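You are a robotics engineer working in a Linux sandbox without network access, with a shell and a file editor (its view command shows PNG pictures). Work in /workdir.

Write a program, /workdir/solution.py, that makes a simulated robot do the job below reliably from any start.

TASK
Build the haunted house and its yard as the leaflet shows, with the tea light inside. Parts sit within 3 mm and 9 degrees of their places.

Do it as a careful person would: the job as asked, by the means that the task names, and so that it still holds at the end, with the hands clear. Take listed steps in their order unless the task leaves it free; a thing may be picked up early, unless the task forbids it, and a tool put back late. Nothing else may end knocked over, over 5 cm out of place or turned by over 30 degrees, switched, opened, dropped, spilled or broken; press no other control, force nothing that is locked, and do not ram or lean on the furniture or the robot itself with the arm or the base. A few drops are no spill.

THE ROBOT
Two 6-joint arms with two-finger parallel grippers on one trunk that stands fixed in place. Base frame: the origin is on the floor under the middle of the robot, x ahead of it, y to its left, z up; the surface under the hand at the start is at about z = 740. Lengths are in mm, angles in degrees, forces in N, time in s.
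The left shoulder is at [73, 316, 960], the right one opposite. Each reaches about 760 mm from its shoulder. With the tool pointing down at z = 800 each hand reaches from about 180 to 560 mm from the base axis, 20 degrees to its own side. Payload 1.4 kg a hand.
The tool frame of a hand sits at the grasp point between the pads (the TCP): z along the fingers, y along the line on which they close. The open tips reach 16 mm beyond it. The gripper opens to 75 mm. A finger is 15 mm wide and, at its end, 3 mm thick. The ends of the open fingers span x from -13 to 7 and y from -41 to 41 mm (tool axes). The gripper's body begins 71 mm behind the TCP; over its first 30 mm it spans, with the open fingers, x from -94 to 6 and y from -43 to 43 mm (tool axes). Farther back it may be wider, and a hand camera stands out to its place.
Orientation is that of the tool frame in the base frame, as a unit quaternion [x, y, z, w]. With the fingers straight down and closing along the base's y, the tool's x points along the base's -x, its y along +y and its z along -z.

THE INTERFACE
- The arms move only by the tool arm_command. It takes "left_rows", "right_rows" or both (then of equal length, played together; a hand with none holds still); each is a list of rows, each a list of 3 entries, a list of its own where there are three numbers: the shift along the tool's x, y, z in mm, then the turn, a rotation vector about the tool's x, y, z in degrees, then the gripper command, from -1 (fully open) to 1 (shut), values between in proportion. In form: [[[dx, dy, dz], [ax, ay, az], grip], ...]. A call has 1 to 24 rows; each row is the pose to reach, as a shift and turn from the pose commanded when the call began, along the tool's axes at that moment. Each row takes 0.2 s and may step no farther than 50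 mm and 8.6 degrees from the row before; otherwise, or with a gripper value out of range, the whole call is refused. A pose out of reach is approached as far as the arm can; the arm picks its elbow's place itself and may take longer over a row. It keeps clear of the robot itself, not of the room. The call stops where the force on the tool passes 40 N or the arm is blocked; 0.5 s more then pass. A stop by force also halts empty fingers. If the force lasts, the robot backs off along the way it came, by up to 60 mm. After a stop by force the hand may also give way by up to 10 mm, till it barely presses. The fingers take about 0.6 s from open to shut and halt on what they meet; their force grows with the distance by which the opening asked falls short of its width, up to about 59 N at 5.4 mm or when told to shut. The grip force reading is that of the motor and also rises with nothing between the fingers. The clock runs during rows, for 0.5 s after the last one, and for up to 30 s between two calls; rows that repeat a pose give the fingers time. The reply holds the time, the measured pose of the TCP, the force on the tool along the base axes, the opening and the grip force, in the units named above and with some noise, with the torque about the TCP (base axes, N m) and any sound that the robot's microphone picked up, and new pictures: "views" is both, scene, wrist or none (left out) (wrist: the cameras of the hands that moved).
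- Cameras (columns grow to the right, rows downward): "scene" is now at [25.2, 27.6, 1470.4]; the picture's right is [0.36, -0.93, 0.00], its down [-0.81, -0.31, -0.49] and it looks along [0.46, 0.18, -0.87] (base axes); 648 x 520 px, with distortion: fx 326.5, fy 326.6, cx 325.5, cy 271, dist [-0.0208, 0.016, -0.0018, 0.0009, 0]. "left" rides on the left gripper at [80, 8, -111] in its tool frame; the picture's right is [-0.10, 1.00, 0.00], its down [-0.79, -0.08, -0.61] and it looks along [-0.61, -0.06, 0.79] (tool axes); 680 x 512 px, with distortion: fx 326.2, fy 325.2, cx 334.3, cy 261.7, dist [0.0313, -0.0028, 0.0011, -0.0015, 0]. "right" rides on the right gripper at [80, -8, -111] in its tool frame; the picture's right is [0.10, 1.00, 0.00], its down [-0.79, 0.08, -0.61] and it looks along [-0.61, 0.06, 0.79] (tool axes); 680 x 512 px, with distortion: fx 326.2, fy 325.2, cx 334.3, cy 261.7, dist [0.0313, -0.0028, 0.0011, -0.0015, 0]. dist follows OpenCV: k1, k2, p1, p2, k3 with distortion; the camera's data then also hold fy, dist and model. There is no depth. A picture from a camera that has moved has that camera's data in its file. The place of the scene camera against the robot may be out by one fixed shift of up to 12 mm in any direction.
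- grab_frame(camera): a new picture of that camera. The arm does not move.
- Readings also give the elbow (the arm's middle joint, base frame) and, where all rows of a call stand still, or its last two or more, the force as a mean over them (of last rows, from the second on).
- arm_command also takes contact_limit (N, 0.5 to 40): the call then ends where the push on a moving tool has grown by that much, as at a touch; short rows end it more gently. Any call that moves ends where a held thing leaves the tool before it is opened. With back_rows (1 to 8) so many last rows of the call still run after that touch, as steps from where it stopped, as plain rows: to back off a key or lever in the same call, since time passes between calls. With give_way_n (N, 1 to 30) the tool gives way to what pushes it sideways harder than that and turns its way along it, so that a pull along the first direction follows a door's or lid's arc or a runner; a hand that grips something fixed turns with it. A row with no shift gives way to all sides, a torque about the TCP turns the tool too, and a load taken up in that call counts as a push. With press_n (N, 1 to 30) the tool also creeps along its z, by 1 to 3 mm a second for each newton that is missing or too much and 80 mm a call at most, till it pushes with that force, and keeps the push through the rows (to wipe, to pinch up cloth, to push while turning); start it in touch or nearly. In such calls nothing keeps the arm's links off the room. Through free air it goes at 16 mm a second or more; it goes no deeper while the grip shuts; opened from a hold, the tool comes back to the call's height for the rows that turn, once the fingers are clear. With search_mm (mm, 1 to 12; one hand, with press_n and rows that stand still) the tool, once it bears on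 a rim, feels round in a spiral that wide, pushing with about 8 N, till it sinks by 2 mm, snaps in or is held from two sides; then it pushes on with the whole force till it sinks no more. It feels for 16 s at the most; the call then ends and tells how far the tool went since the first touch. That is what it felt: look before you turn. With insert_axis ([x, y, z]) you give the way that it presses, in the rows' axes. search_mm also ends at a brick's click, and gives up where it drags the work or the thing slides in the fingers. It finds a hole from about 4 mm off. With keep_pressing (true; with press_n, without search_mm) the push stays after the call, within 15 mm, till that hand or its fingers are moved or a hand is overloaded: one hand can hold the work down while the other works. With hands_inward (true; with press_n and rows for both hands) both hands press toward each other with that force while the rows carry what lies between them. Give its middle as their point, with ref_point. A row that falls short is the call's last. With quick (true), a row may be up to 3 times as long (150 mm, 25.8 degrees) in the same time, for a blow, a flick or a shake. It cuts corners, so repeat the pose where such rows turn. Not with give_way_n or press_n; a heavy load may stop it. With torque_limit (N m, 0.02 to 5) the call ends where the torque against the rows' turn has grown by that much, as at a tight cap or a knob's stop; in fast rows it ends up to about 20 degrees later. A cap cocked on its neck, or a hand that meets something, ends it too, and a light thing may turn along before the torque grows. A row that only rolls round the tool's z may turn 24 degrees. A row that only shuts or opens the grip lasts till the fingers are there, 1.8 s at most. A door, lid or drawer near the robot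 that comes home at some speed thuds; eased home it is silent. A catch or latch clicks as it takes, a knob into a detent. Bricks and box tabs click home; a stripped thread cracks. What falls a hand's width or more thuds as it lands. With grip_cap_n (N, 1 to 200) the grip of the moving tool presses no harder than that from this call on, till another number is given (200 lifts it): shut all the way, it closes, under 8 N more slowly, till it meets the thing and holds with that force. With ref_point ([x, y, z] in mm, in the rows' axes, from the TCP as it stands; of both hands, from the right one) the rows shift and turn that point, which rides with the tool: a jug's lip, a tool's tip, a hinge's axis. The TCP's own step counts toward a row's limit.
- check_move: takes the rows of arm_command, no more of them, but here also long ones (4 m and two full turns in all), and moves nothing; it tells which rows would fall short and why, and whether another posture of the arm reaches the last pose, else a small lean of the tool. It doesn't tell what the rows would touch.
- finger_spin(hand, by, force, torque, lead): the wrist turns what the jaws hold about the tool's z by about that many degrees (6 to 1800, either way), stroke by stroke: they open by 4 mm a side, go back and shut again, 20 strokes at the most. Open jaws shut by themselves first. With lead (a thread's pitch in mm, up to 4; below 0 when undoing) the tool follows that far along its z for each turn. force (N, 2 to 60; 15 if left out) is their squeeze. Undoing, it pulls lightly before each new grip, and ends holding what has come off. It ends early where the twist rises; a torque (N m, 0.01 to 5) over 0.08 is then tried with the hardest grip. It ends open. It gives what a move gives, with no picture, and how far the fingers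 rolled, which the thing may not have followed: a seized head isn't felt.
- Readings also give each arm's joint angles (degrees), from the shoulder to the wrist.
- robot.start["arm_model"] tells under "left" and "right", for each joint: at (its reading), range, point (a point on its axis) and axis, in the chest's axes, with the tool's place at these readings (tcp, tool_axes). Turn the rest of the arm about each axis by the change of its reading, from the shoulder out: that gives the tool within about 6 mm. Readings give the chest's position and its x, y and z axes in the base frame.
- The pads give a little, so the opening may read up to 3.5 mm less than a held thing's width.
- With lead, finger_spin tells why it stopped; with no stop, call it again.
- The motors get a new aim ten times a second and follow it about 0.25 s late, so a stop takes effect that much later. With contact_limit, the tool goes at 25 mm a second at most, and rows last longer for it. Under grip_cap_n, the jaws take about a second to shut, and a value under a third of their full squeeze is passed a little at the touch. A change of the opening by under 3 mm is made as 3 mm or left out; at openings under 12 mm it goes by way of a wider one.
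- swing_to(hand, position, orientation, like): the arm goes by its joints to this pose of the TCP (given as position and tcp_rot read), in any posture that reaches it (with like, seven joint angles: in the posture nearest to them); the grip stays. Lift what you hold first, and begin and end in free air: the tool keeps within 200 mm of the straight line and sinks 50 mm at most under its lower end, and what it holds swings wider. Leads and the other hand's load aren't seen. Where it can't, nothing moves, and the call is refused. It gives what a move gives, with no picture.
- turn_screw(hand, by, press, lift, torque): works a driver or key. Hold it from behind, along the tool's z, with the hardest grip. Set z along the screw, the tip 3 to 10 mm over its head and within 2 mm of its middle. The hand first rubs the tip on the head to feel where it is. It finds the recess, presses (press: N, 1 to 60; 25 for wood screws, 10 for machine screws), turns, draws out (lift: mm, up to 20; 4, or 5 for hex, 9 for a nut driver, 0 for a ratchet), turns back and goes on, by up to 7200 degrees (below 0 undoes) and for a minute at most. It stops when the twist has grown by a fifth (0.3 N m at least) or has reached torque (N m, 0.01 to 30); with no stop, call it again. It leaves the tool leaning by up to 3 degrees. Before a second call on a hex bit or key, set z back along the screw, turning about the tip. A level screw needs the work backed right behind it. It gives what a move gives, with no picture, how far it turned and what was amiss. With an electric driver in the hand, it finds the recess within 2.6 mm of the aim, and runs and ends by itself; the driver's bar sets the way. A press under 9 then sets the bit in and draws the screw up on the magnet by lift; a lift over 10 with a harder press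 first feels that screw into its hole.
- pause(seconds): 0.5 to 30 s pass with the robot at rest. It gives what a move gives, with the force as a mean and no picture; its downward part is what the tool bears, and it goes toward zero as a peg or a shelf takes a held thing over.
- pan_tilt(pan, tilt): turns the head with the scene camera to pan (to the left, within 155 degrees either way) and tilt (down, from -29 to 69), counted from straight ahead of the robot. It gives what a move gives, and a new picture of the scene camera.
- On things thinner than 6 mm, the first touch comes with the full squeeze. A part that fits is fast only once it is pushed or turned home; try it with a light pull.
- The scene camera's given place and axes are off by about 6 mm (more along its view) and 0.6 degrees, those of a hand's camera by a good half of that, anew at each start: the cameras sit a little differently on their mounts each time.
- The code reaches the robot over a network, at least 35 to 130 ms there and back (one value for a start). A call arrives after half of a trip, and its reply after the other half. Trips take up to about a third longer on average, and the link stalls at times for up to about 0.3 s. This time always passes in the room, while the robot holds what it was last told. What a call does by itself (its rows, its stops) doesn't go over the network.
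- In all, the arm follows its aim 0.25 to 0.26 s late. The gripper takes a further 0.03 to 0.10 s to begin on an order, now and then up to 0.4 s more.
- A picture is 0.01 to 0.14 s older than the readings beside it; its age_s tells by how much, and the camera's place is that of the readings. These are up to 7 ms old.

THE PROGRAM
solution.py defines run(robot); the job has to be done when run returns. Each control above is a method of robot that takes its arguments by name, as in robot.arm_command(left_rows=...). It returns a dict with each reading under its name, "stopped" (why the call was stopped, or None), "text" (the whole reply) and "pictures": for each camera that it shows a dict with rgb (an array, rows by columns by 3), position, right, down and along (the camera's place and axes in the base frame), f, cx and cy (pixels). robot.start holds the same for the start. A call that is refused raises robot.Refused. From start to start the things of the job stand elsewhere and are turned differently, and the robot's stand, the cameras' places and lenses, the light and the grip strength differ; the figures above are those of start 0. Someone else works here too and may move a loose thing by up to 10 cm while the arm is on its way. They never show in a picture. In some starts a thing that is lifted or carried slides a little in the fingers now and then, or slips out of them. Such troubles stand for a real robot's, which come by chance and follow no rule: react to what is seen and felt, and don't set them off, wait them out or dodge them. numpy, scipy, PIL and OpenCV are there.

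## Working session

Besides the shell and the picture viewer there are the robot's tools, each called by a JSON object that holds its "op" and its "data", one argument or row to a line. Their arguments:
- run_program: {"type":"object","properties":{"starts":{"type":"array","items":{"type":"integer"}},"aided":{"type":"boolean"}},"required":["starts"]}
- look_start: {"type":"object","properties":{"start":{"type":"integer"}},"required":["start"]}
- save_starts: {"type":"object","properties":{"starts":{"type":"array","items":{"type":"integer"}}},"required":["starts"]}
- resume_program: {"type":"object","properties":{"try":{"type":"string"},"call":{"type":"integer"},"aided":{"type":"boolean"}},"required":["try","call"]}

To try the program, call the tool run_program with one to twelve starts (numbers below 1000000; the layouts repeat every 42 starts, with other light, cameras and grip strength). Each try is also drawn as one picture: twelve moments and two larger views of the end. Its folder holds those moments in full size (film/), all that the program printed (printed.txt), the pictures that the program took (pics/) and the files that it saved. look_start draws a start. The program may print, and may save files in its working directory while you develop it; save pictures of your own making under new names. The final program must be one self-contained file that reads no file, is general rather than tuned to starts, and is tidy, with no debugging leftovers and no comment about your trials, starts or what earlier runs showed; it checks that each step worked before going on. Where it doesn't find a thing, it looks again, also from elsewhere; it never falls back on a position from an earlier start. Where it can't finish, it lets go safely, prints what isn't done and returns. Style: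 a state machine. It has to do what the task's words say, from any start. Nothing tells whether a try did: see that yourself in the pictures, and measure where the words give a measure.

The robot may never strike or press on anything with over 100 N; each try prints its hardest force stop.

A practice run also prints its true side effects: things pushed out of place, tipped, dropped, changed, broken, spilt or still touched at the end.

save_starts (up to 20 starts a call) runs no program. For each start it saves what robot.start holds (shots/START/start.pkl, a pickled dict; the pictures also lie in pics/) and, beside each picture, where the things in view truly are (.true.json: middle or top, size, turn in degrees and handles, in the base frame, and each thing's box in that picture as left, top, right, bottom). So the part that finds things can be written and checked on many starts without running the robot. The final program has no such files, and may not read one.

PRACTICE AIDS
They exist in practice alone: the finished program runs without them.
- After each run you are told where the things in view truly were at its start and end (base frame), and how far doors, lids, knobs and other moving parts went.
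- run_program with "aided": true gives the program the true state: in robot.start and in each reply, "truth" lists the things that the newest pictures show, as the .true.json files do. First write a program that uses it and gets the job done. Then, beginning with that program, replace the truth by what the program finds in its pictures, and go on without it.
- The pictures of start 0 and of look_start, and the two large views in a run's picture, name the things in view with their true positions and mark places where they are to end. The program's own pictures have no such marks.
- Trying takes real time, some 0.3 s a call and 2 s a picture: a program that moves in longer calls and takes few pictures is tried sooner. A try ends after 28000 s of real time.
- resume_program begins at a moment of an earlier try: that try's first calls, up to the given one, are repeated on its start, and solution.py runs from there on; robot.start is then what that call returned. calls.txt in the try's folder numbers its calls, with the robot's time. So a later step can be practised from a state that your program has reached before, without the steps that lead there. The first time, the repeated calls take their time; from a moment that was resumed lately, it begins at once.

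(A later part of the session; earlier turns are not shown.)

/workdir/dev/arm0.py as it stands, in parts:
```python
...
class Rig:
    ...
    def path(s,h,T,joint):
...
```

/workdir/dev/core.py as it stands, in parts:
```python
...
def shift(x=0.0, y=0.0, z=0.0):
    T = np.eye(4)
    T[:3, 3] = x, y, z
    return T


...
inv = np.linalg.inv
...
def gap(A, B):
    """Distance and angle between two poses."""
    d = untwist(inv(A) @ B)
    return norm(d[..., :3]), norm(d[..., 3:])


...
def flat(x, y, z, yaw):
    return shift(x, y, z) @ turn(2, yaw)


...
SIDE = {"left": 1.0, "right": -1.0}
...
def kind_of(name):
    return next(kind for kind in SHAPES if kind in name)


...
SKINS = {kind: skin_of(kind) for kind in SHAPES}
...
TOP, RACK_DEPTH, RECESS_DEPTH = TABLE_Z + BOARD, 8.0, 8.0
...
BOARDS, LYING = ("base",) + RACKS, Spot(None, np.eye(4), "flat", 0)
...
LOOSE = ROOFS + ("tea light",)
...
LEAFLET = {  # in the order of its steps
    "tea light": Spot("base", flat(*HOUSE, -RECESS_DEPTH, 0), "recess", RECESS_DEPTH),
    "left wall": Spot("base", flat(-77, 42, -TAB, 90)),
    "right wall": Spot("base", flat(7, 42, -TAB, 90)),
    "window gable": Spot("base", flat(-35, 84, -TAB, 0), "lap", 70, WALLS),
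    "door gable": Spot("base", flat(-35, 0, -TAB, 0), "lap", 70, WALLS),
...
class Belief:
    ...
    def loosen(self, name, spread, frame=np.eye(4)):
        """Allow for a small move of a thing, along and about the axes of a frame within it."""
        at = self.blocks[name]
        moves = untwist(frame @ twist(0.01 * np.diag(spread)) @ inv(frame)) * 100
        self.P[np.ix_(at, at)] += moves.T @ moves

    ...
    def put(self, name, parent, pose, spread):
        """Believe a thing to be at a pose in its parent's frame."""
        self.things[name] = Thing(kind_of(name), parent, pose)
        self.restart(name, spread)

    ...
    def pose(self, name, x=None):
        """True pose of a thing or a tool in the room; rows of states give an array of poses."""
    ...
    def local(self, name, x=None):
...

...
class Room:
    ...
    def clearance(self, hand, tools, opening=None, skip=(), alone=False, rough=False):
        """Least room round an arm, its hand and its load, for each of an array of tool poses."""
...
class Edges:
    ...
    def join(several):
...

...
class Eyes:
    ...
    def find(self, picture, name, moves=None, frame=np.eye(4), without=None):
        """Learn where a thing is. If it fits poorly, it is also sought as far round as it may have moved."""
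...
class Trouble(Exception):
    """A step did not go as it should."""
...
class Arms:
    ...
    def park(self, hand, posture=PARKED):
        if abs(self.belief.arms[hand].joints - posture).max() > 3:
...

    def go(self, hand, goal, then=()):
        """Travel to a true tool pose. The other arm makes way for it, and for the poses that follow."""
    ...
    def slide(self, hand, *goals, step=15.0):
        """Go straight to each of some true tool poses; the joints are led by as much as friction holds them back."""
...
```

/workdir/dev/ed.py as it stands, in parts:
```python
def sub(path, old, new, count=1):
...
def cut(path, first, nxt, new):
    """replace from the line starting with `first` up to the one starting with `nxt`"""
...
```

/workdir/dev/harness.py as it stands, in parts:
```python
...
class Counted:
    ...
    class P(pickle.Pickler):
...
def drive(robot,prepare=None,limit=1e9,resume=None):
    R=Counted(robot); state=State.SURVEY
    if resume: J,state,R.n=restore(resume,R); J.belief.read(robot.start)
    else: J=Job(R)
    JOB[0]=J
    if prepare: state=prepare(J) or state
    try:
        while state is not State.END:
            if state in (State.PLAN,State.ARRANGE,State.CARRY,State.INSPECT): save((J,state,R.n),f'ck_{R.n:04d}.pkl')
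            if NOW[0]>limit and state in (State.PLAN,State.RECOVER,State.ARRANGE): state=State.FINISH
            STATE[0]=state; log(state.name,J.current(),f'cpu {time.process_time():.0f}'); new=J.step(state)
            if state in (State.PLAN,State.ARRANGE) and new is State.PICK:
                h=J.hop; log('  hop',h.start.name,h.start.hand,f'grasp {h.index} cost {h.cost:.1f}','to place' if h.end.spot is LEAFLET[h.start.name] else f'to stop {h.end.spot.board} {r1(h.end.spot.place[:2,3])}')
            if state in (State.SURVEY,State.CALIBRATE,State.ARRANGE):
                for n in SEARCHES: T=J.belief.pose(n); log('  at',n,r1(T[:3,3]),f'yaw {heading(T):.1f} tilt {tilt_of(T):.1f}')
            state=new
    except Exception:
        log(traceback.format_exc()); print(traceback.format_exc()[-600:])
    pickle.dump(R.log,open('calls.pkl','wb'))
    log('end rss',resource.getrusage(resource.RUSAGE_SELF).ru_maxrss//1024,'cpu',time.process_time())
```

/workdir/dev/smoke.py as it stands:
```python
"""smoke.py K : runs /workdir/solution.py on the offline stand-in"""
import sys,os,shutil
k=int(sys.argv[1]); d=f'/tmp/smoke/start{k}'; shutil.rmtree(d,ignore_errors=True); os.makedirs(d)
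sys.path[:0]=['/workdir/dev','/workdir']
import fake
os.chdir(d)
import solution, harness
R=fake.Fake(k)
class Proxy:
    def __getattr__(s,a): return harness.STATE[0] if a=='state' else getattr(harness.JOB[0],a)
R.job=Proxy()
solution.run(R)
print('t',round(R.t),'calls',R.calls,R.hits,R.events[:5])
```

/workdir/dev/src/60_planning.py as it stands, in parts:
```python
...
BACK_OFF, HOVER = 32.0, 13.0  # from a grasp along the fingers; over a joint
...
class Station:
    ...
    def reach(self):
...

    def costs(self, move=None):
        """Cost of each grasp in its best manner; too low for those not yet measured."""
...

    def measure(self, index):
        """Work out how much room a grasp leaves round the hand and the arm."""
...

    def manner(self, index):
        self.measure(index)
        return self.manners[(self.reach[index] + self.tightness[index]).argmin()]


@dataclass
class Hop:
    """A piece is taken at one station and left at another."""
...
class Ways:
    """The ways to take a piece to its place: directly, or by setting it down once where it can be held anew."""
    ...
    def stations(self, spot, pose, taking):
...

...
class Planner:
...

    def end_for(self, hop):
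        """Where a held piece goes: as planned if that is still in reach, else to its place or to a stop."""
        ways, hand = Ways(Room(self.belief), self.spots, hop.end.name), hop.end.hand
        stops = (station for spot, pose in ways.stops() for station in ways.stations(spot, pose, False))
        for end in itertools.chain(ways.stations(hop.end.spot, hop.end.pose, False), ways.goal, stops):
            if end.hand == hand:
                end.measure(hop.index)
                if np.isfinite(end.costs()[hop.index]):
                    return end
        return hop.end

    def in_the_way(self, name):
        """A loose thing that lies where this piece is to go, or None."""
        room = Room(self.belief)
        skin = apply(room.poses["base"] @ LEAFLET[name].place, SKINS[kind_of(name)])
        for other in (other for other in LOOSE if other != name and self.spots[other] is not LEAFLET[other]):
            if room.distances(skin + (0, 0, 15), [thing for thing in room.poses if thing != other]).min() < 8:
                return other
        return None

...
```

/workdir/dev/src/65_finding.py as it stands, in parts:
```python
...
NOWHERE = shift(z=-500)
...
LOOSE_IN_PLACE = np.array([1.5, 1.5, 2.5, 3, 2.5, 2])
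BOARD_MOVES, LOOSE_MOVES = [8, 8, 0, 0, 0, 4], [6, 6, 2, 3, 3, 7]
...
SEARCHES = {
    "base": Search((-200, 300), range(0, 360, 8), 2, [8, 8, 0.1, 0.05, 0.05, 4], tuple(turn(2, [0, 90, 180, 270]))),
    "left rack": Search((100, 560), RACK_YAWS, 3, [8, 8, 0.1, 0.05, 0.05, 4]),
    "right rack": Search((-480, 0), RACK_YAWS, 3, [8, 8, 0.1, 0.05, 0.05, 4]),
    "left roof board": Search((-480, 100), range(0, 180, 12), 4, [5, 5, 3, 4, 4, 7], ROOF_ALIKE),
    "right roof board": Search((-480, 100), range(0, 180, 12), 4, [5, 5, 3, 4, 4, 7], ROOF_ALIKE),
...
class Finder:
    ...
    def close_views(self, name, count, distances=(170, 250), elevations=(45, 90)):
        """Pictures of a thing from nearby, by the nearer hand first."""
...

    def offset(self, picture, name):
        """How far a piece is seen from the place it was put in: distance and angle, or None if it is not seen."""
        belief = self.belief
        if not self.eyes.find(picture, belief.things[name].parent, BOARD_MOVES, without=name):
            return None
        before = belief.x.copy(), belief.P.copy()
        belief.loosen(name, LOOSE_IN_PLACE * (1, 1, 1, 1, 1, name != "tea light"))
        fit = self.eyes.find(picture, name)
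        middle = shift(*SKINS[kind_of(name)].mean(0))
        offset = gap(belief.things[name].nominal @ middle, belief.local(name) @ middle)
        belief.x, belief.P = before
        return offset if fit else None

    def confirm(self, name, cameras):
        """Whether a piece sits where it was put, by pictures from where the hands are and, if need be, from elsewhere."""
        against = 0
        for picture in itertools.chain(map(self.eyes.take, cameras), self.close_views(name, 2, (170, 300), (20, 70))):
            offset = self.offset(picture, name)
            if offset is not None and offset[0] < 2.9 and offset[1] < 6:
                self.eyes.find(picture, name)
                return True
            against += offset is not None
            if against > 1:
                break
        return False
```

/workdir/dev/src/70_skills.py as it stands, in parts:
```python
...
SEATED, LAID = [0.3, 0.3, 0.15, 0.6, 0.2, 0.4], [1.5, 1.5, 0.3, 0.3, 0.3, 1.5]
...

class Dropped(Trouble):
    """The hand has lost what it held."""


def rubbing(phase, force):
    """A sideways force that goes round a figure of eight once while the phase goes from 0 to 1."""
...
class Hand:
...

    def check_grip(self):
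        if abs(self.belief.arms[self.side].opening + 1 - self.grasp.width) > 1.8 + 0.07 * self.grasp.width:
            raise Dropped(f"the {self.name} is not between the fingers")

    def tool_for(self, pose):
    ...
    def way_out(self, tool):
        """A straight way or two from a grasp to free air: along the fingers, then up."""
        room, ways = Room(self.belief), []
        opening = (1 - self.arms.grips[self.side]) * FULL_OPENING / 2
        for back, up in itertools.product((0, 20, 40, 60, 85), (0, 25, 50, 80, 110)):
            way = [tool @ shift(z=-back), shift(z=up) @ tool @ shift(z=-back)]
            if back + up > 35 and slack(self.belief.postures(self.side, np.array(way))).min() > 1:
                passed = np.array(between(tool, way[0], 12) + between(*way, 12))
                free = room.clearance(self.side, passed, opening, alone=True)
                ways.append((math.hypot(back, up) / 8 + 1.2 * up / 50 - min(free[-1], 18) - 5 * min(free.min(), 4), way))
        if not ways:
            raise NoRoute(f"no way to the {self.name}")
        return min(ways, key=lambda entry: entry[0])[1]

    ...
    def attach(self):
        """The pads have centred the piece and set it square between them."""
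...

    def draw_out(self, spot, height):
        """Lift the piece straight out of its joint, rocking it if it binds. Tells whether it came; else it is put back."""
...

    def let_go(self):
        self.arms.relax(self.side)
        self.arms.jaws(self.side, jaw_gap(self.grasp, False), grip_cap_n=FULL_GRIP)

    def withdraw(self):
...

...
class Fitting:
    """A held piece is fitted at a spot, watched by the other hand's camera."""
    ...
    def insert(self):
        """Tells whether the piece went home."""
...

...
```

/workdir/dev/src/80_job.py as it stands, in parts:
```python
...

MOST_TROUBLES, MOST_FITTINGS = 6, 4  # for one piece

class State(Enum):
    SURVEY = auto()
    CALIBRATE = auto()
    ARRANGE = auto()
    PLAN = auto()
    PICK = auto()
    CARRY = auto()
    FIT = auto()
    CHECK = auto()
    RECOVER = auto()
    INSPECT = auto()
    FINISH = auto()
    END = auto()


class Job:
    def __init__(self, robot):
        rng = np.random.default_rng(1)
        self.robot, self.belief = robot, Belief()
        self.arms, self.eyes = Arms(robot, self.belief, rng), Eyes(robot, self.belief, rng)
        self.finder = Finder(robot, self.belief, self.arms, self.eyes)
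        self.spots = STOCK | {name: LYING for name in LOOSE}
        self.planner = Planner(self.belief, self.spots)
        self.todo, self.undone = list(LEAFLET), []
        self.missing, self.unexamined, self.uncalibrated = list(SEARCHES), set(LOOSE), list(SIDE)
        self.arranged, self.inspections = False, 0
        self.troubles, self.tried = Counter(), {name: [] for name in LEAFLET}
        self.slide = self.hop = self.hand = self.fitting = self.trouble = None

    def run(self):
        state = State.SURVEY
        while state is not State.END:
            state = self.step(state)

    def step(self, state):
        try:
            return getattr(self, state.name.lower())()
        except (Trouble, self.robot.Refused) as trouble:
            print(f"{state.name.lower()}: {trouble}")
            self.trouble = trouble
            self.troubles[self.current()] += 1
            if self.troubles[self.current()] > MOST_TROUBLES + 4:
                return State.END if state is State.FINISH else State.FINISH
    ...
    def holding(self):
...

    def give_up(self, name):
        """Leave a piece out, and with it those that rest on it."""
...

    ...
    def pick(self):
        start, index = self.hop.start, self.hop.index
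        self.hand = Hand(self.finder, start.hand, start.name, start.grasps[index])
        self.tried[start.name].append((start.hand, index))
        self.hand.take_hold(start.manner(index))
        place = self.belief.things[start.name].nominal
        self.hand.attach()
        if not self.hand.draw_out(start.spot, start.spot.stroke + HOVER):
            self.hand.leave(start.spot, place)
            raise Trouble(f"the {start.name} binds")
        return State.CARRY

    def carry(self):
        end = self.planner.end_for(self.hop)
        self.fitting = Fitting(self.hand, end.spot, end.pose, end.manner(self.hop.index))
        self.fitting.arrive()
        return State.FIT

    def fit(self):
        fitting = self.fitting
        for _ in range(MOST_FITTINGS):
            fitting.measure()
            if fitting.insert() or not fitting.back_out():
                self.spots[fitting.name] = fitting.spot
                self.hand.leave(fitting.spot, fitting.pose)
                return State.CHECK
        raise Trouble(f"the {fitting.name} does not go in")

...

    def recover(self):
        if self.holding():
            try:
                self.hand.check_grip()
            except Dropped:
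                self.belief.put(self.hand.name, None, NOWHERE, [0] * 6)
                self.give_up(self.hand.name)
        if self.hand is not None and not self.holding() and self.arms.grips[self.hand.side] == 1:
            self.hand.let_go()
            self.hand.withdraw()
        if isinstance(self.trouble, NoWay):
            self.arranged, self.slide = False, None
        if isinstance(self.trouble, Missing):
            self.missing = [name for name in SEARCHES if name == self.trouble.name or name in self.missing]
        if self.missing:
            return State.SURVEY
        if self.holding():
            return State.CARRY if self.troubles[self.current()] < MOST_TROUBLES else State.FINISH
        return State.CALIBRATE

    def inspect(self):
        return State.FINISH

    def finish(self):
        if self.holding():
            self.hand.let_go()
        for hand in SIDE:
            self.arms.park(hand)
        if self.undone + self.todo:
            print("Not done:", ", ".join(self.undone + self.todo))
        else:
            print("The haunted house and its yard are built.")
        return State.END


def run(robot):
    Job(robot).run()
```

```bash
cd /workdir/dev; cat > /tmp/e2.py <<'E'
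import sys; sys.path.insert(0,'/workdir/dev')
from ed import *
cut('src/60_planning.py','    def manner(self, index):','@dataclass\nclass Hop','''    def manner(self, index, failed=()):
        self.measure(index)
        return self.manners[(self.reach[index] + self.tightness[index] + 6 * np.isin(self.manners, failed)).argmin()]


''')
cut('src/60_planning.py','    def end_for(self, hop):','    def in_the_way','''    def end_for(self, hop, misfits):
        """Where a held piece goes, and in which manner.

        As planned if that is still in reach and has not failed twice; else to its place or to a stop.
        """
        ways, hand = Ways(Room(self.belief), self.spots, hop.end.name), hop.end.hand
        stops = (station for spot, pose in ways.stops() for station in ways.stations(spot, pose, False))
        for end in itertools.chain(ways.stations(hop.end.spot, hop.end.pose, False), ways.goal, stops):
            failed = [manner for spot, manner in misfits if spot is end.spot]
            if end.hand == hand and len(failed) < 2:
                end.measure(hop.index)
                if np.isfinite(end.costs()[hop.index]):
                    return end, end.manner(hop.index, failed)
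        return hop.end, hop.end.manner(hop.index)

''')
sub('src/70_skills.py','''(0, 20, 40, 60, 85), (0, 25, 50, 80, 110)):''','''(0, 18, BACK_OFF, 45, 60, 85), (0, 25, 50, 80, 110)):''')
sub('src/70_skills.py','back + up > 35 and','back + up > 30 and')
sub('src/70_skills.py','''    def let_go(self):''','''    def get_clear(self, spot):
        """Lift the piece off a joint, if it is still at it."""
        x, y, z = (inv(self.belief.pose(spot.board) @ spot.place) @ self.belief.pose(self.name))[:3, 3]
        if math.hypot(x, y) < 15 and z < spot.stroke + 6:
            self.draw_out(spot, spot.stroke + HOVER - z)

    def set_down(self):
        """Lower the piece onto whatever is under it, and let go."""
        tools = np.array([shift(z=-depth) @ self.belief.pose(self.side) for depth in range(0, 400, 4)])
        self.arms.slide(self.side, tools[np.argmax(Room(self.belief).clearance(self.side, tools) < 2)])
        self.let_go()
        self.belief.attach(self.name, None, LAID)
        self.withdraw()

    def let_go(self):''')
cut('src/65_finding.py','    def offset(self, picture, name):',None,'''    def offset(self, picture, name):
        """How far a piece is seen from the place it was put in, as distance and angle; None if the picture cannot tell."""
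        belief = self.belief
        if not self.eyes.find(picture, belief.things[name].parent, BOARD_MOVES, without=name):
            return None
        before = belief.x.copy(), belief.P.copy()
        belief.loosen(name, LOOSE_IN_PLACE * (1, 1, 1, 1, 1, name != "tea light"))
        fit = self.eyes.find(picture, name)
        middle = shift(*SKINS[kind_of(name)].mean(0))
        offset = gap(belief.things[name].nominal @ middle, belief.local(name) @ middle)
        belief.x, belief.P = before
        return offset if fit else None if fit is None or fit.share > 0.35 else (math.inf, math.inf)

    def sits(self, picture, name):
        """Whether a piece is seen in the place it was put in; None if the picture cannot tell."""
        offset = self.offset(picture, name)
        return offset and bool(offset[0] < 2.9 and offset[1] < 6)

    def confirm(self, name, cameras=()):
        """Whether a piece sits where it was put, by pictures from where the hands are and, if need be, from elsewhere."""
        against = 0
        for picture in itertools.chain(map(self.eyes.take, cameras), self.close_views(name, 2, (170, 300), (20, 70))):
            sits = self.sits(picture, name)
            if sits:
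                self.eyes.find(picture, name)
                return True
            against += sits is not None
            if against > 2:
                break
        return False

    def displaced(self, names):
        """Those of the pieces on the base that are seen to be out of their places."""
        verdicts = {name: set() for name in names}
        for picture in self.close_views("base", 1, (230, 320), (30, 60)):
            for name in (name for name in names if True not in verdicts[name]):
                verdicts[name].add(self.sits(picture, name))
        return [name for name in names if verdicts[name] - {None} == {False} and not self.confirm(name)]
''')
sub('src/80_job.py','MOST_TROUBLES, MOST_FITTINGS = 6, 4  # for one piece','MOST_TROUBLES, MOST_FITTINGS, MOST_INSPECTIONS = 8, 3, 3')
sub('src/80_job.py','''        self.slide = self.hop = self.hand = self.fitting = self.trouble = None
''','''        self.slide = self.hop = self.hand = self.fitting = self.trouble = None
        self.misfits = []  # the spots and manners in which the held piece has not gone in
''')
sub('src/80_job.py','''        self.tried[start.name].append((start.hand, index))
''','''        self.fitting, self.misfits = None, []
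        self.tried[start.name].append((start.hand, index))
''')
sub('src/80_job.py','''        end = self.planner.end_for(self.hop)
        self.fitting = Fitting(self.hand, end.spot, end.pose, end.manner(self.hop.index))
''','''        end, manner = self.planner.end_for(self.hop, self.misfits)
        self.fitting = Fitting(self.hand, end.spot, end.pose, manner)
''')
sub('src/80_job.py','''        raise Trouble(f"the {fitting.name} does not go in")''','''        self.misfits.append((fitting.spot, fitting.manner))
        raise Trouble(f"the {fitting.name} does not go in")''')
cut('src/80_job.py','    def recover(self):','def run(robot):','''    def recover(self):
        """Get the hand free, and go on from what the trouble has left."""
        if self.holding() and not self.hand.grips():
            return State.RETRIEVE
        if self.holding():
            self.hand.get_clear(self.fitting.spot if self.fitting else self.hop.start.spot)
        elif self.hand is not None and self.arms.grips[self.hand.side] == 1:
            self.hand.let_go()
            self.hand.withdraw()
        if isinstance(self.trouble, NoWay):
            self.arranged, self.slide = False, None
        if isinstance(self.trouble, Missing):
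            self.missing = [name for name in SEARCHES if name == self.trouble.name or name in self.missing]
        if self.missing:
            return State.SURVEY
        return State.CARRY if self.holding() else State.CALIBRATE

    def retrieve(self):
        """Find a piece that has slipped from the fingers: in the joint that it was over, or else on the table."""
        name, last = self.hand.name, self.belief.pose(self.hand.name)
        self.belief.attach(name, None, LOOSE_IN_PLACE)
        self.hand.let_go()
        self.hand.withdraw()
        for station in filter(None, (self.hop.start, self.fitting)):
            spot = station.spot
            if spot.board and gap(self.belief.pose(spot.board) @ station.pose, last)[0] < spot.stroke + 30:
                self.belief.put(name, spot.board, station.pose, SEATED)
                if self.finder.confirm(name):
                    self.spots[name] = self.spots[name] if station is self.hop.start else spot
                    return State.PLAN
        self.spots[name] = LYING
        if name in LOOSE:
            self.belief.put(name, None, flat(*last[:2, 3], TOP, 0), LOOSE_MOVES)
            self.missing.append(name)
            return State.SURVEY
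        self.belief.put(name, None, NOWHERE, [0] * 6)
        self.give_up(name)
        return State.PLAN

    def inspect(self):
        """Look over the whole work; a piece that has come out of its place is fitted anew, unless others rest on it."""
        self.inspections += 1
        built = [name for name in LEAFLET if name not in self.undone]
        for name in self.finder.displaced(built):
            covered = name == "tea light" or any(name in LEAFLET[other].mates for other in built)
            self.belief.loosen(name, LOOSE_IN_PLACE)
            (self.undone if covered or self.inspections >= MOST_INSPECTIONS else self.todo).append(name)
        return State.PLAN if self.todo else State.FINISH

    def finish(self):
        if self.holding():
            self.hand.set_down()
        for hand in SIDE:
            self.arms.park(hand)
        return State.END


''')
sub('src/80_job.py','''    RECOVER = auto()
''','''    RECOVER = auto()
    RETRIEVE = auto()
''')
sub('src/80_job.py','''            state = self.step(state)

''','''            state = self.step(state)
        self.report()

    def report(self):
        if self.undone + self.todo:
            print("Not done:", ", ".join(self.undone + self.todo))
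        else:
            print("The haunted house and its yard are built.")

''')
sub('src/70_skills.py','''    def check_grip(self):
        if abs(self.belief.arms[self.side].opening + 1 - self.grasp.width) > 1.8 + 0.07 * self.grasp.width:
            raise Dropped(f"the {self.name} is not between the fingers")
''','''    def grips(self):
        return abs(self.belief.arms[self.side].opening + 1 - self.grasp.width) < 1.8 + 0.07 * self.grasp.width

    def check_grip(self):
        if not self.grips():
            raise Trouble(f"the {self.name} is not between the fingers")
''')
sub('src/70_skills.py','''class Dropped(Trouble):
    """The hand has lost what it held."""


''','')
sub('harness.py',"    except Exception:","        J.report()\n    except Exception:")
E
python3 /tmp/e2.py; ./build.sh; cat > /workdir/solution.py <<'E'
import sys; sys.path.insert(0,'/workdir/dev')
from harness import *
def run(robot):
    drive(robot, None, 1050)
E
(python3 smoke.py 14 > /tmp/s14.txt 2>&1 &); time python3 smoke.py 11; sleep 5; cat /tmp/s14.txt
```

```text
856 The haunted house and its yard are built.
t 856 calls 533 {'FIT tea light r fine right roof board': -1.5, 'ARRANGE tea light l fine base': -5.5, 'FIT tea light r fine base': -0.9} []
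real	2m29.774s
user	2m26.336s
sys	0m1.192s
```

```bash
sleep 30; cat /tmp/s14.txt; free -m; df -h /workdir | tail -1
```

```text
111 calibrate: the left roof board is not where it was
155 calibrate: the right roof board is not where it was
186 calibrate: the tea light is not where it was
944 The haunted house and its yard are built.
t 944 calls 566 {'ARRANGE tea light l fine forked tree': -1.8, 'FIT tea light r fine left roof board': -1.7, 'ARRANGE tea light l fine base': -6.0, 'FIT tea light r fine base': -3.4, 'FIT right roof board r fine right roof board': -0.6} []
               total        used        free      shared  buff/cache   available
Mem:            3984         352        3495          13         371        3632
Swap:              0           0           0
/dev/vda        252G  4.2G   78G   6% /
```

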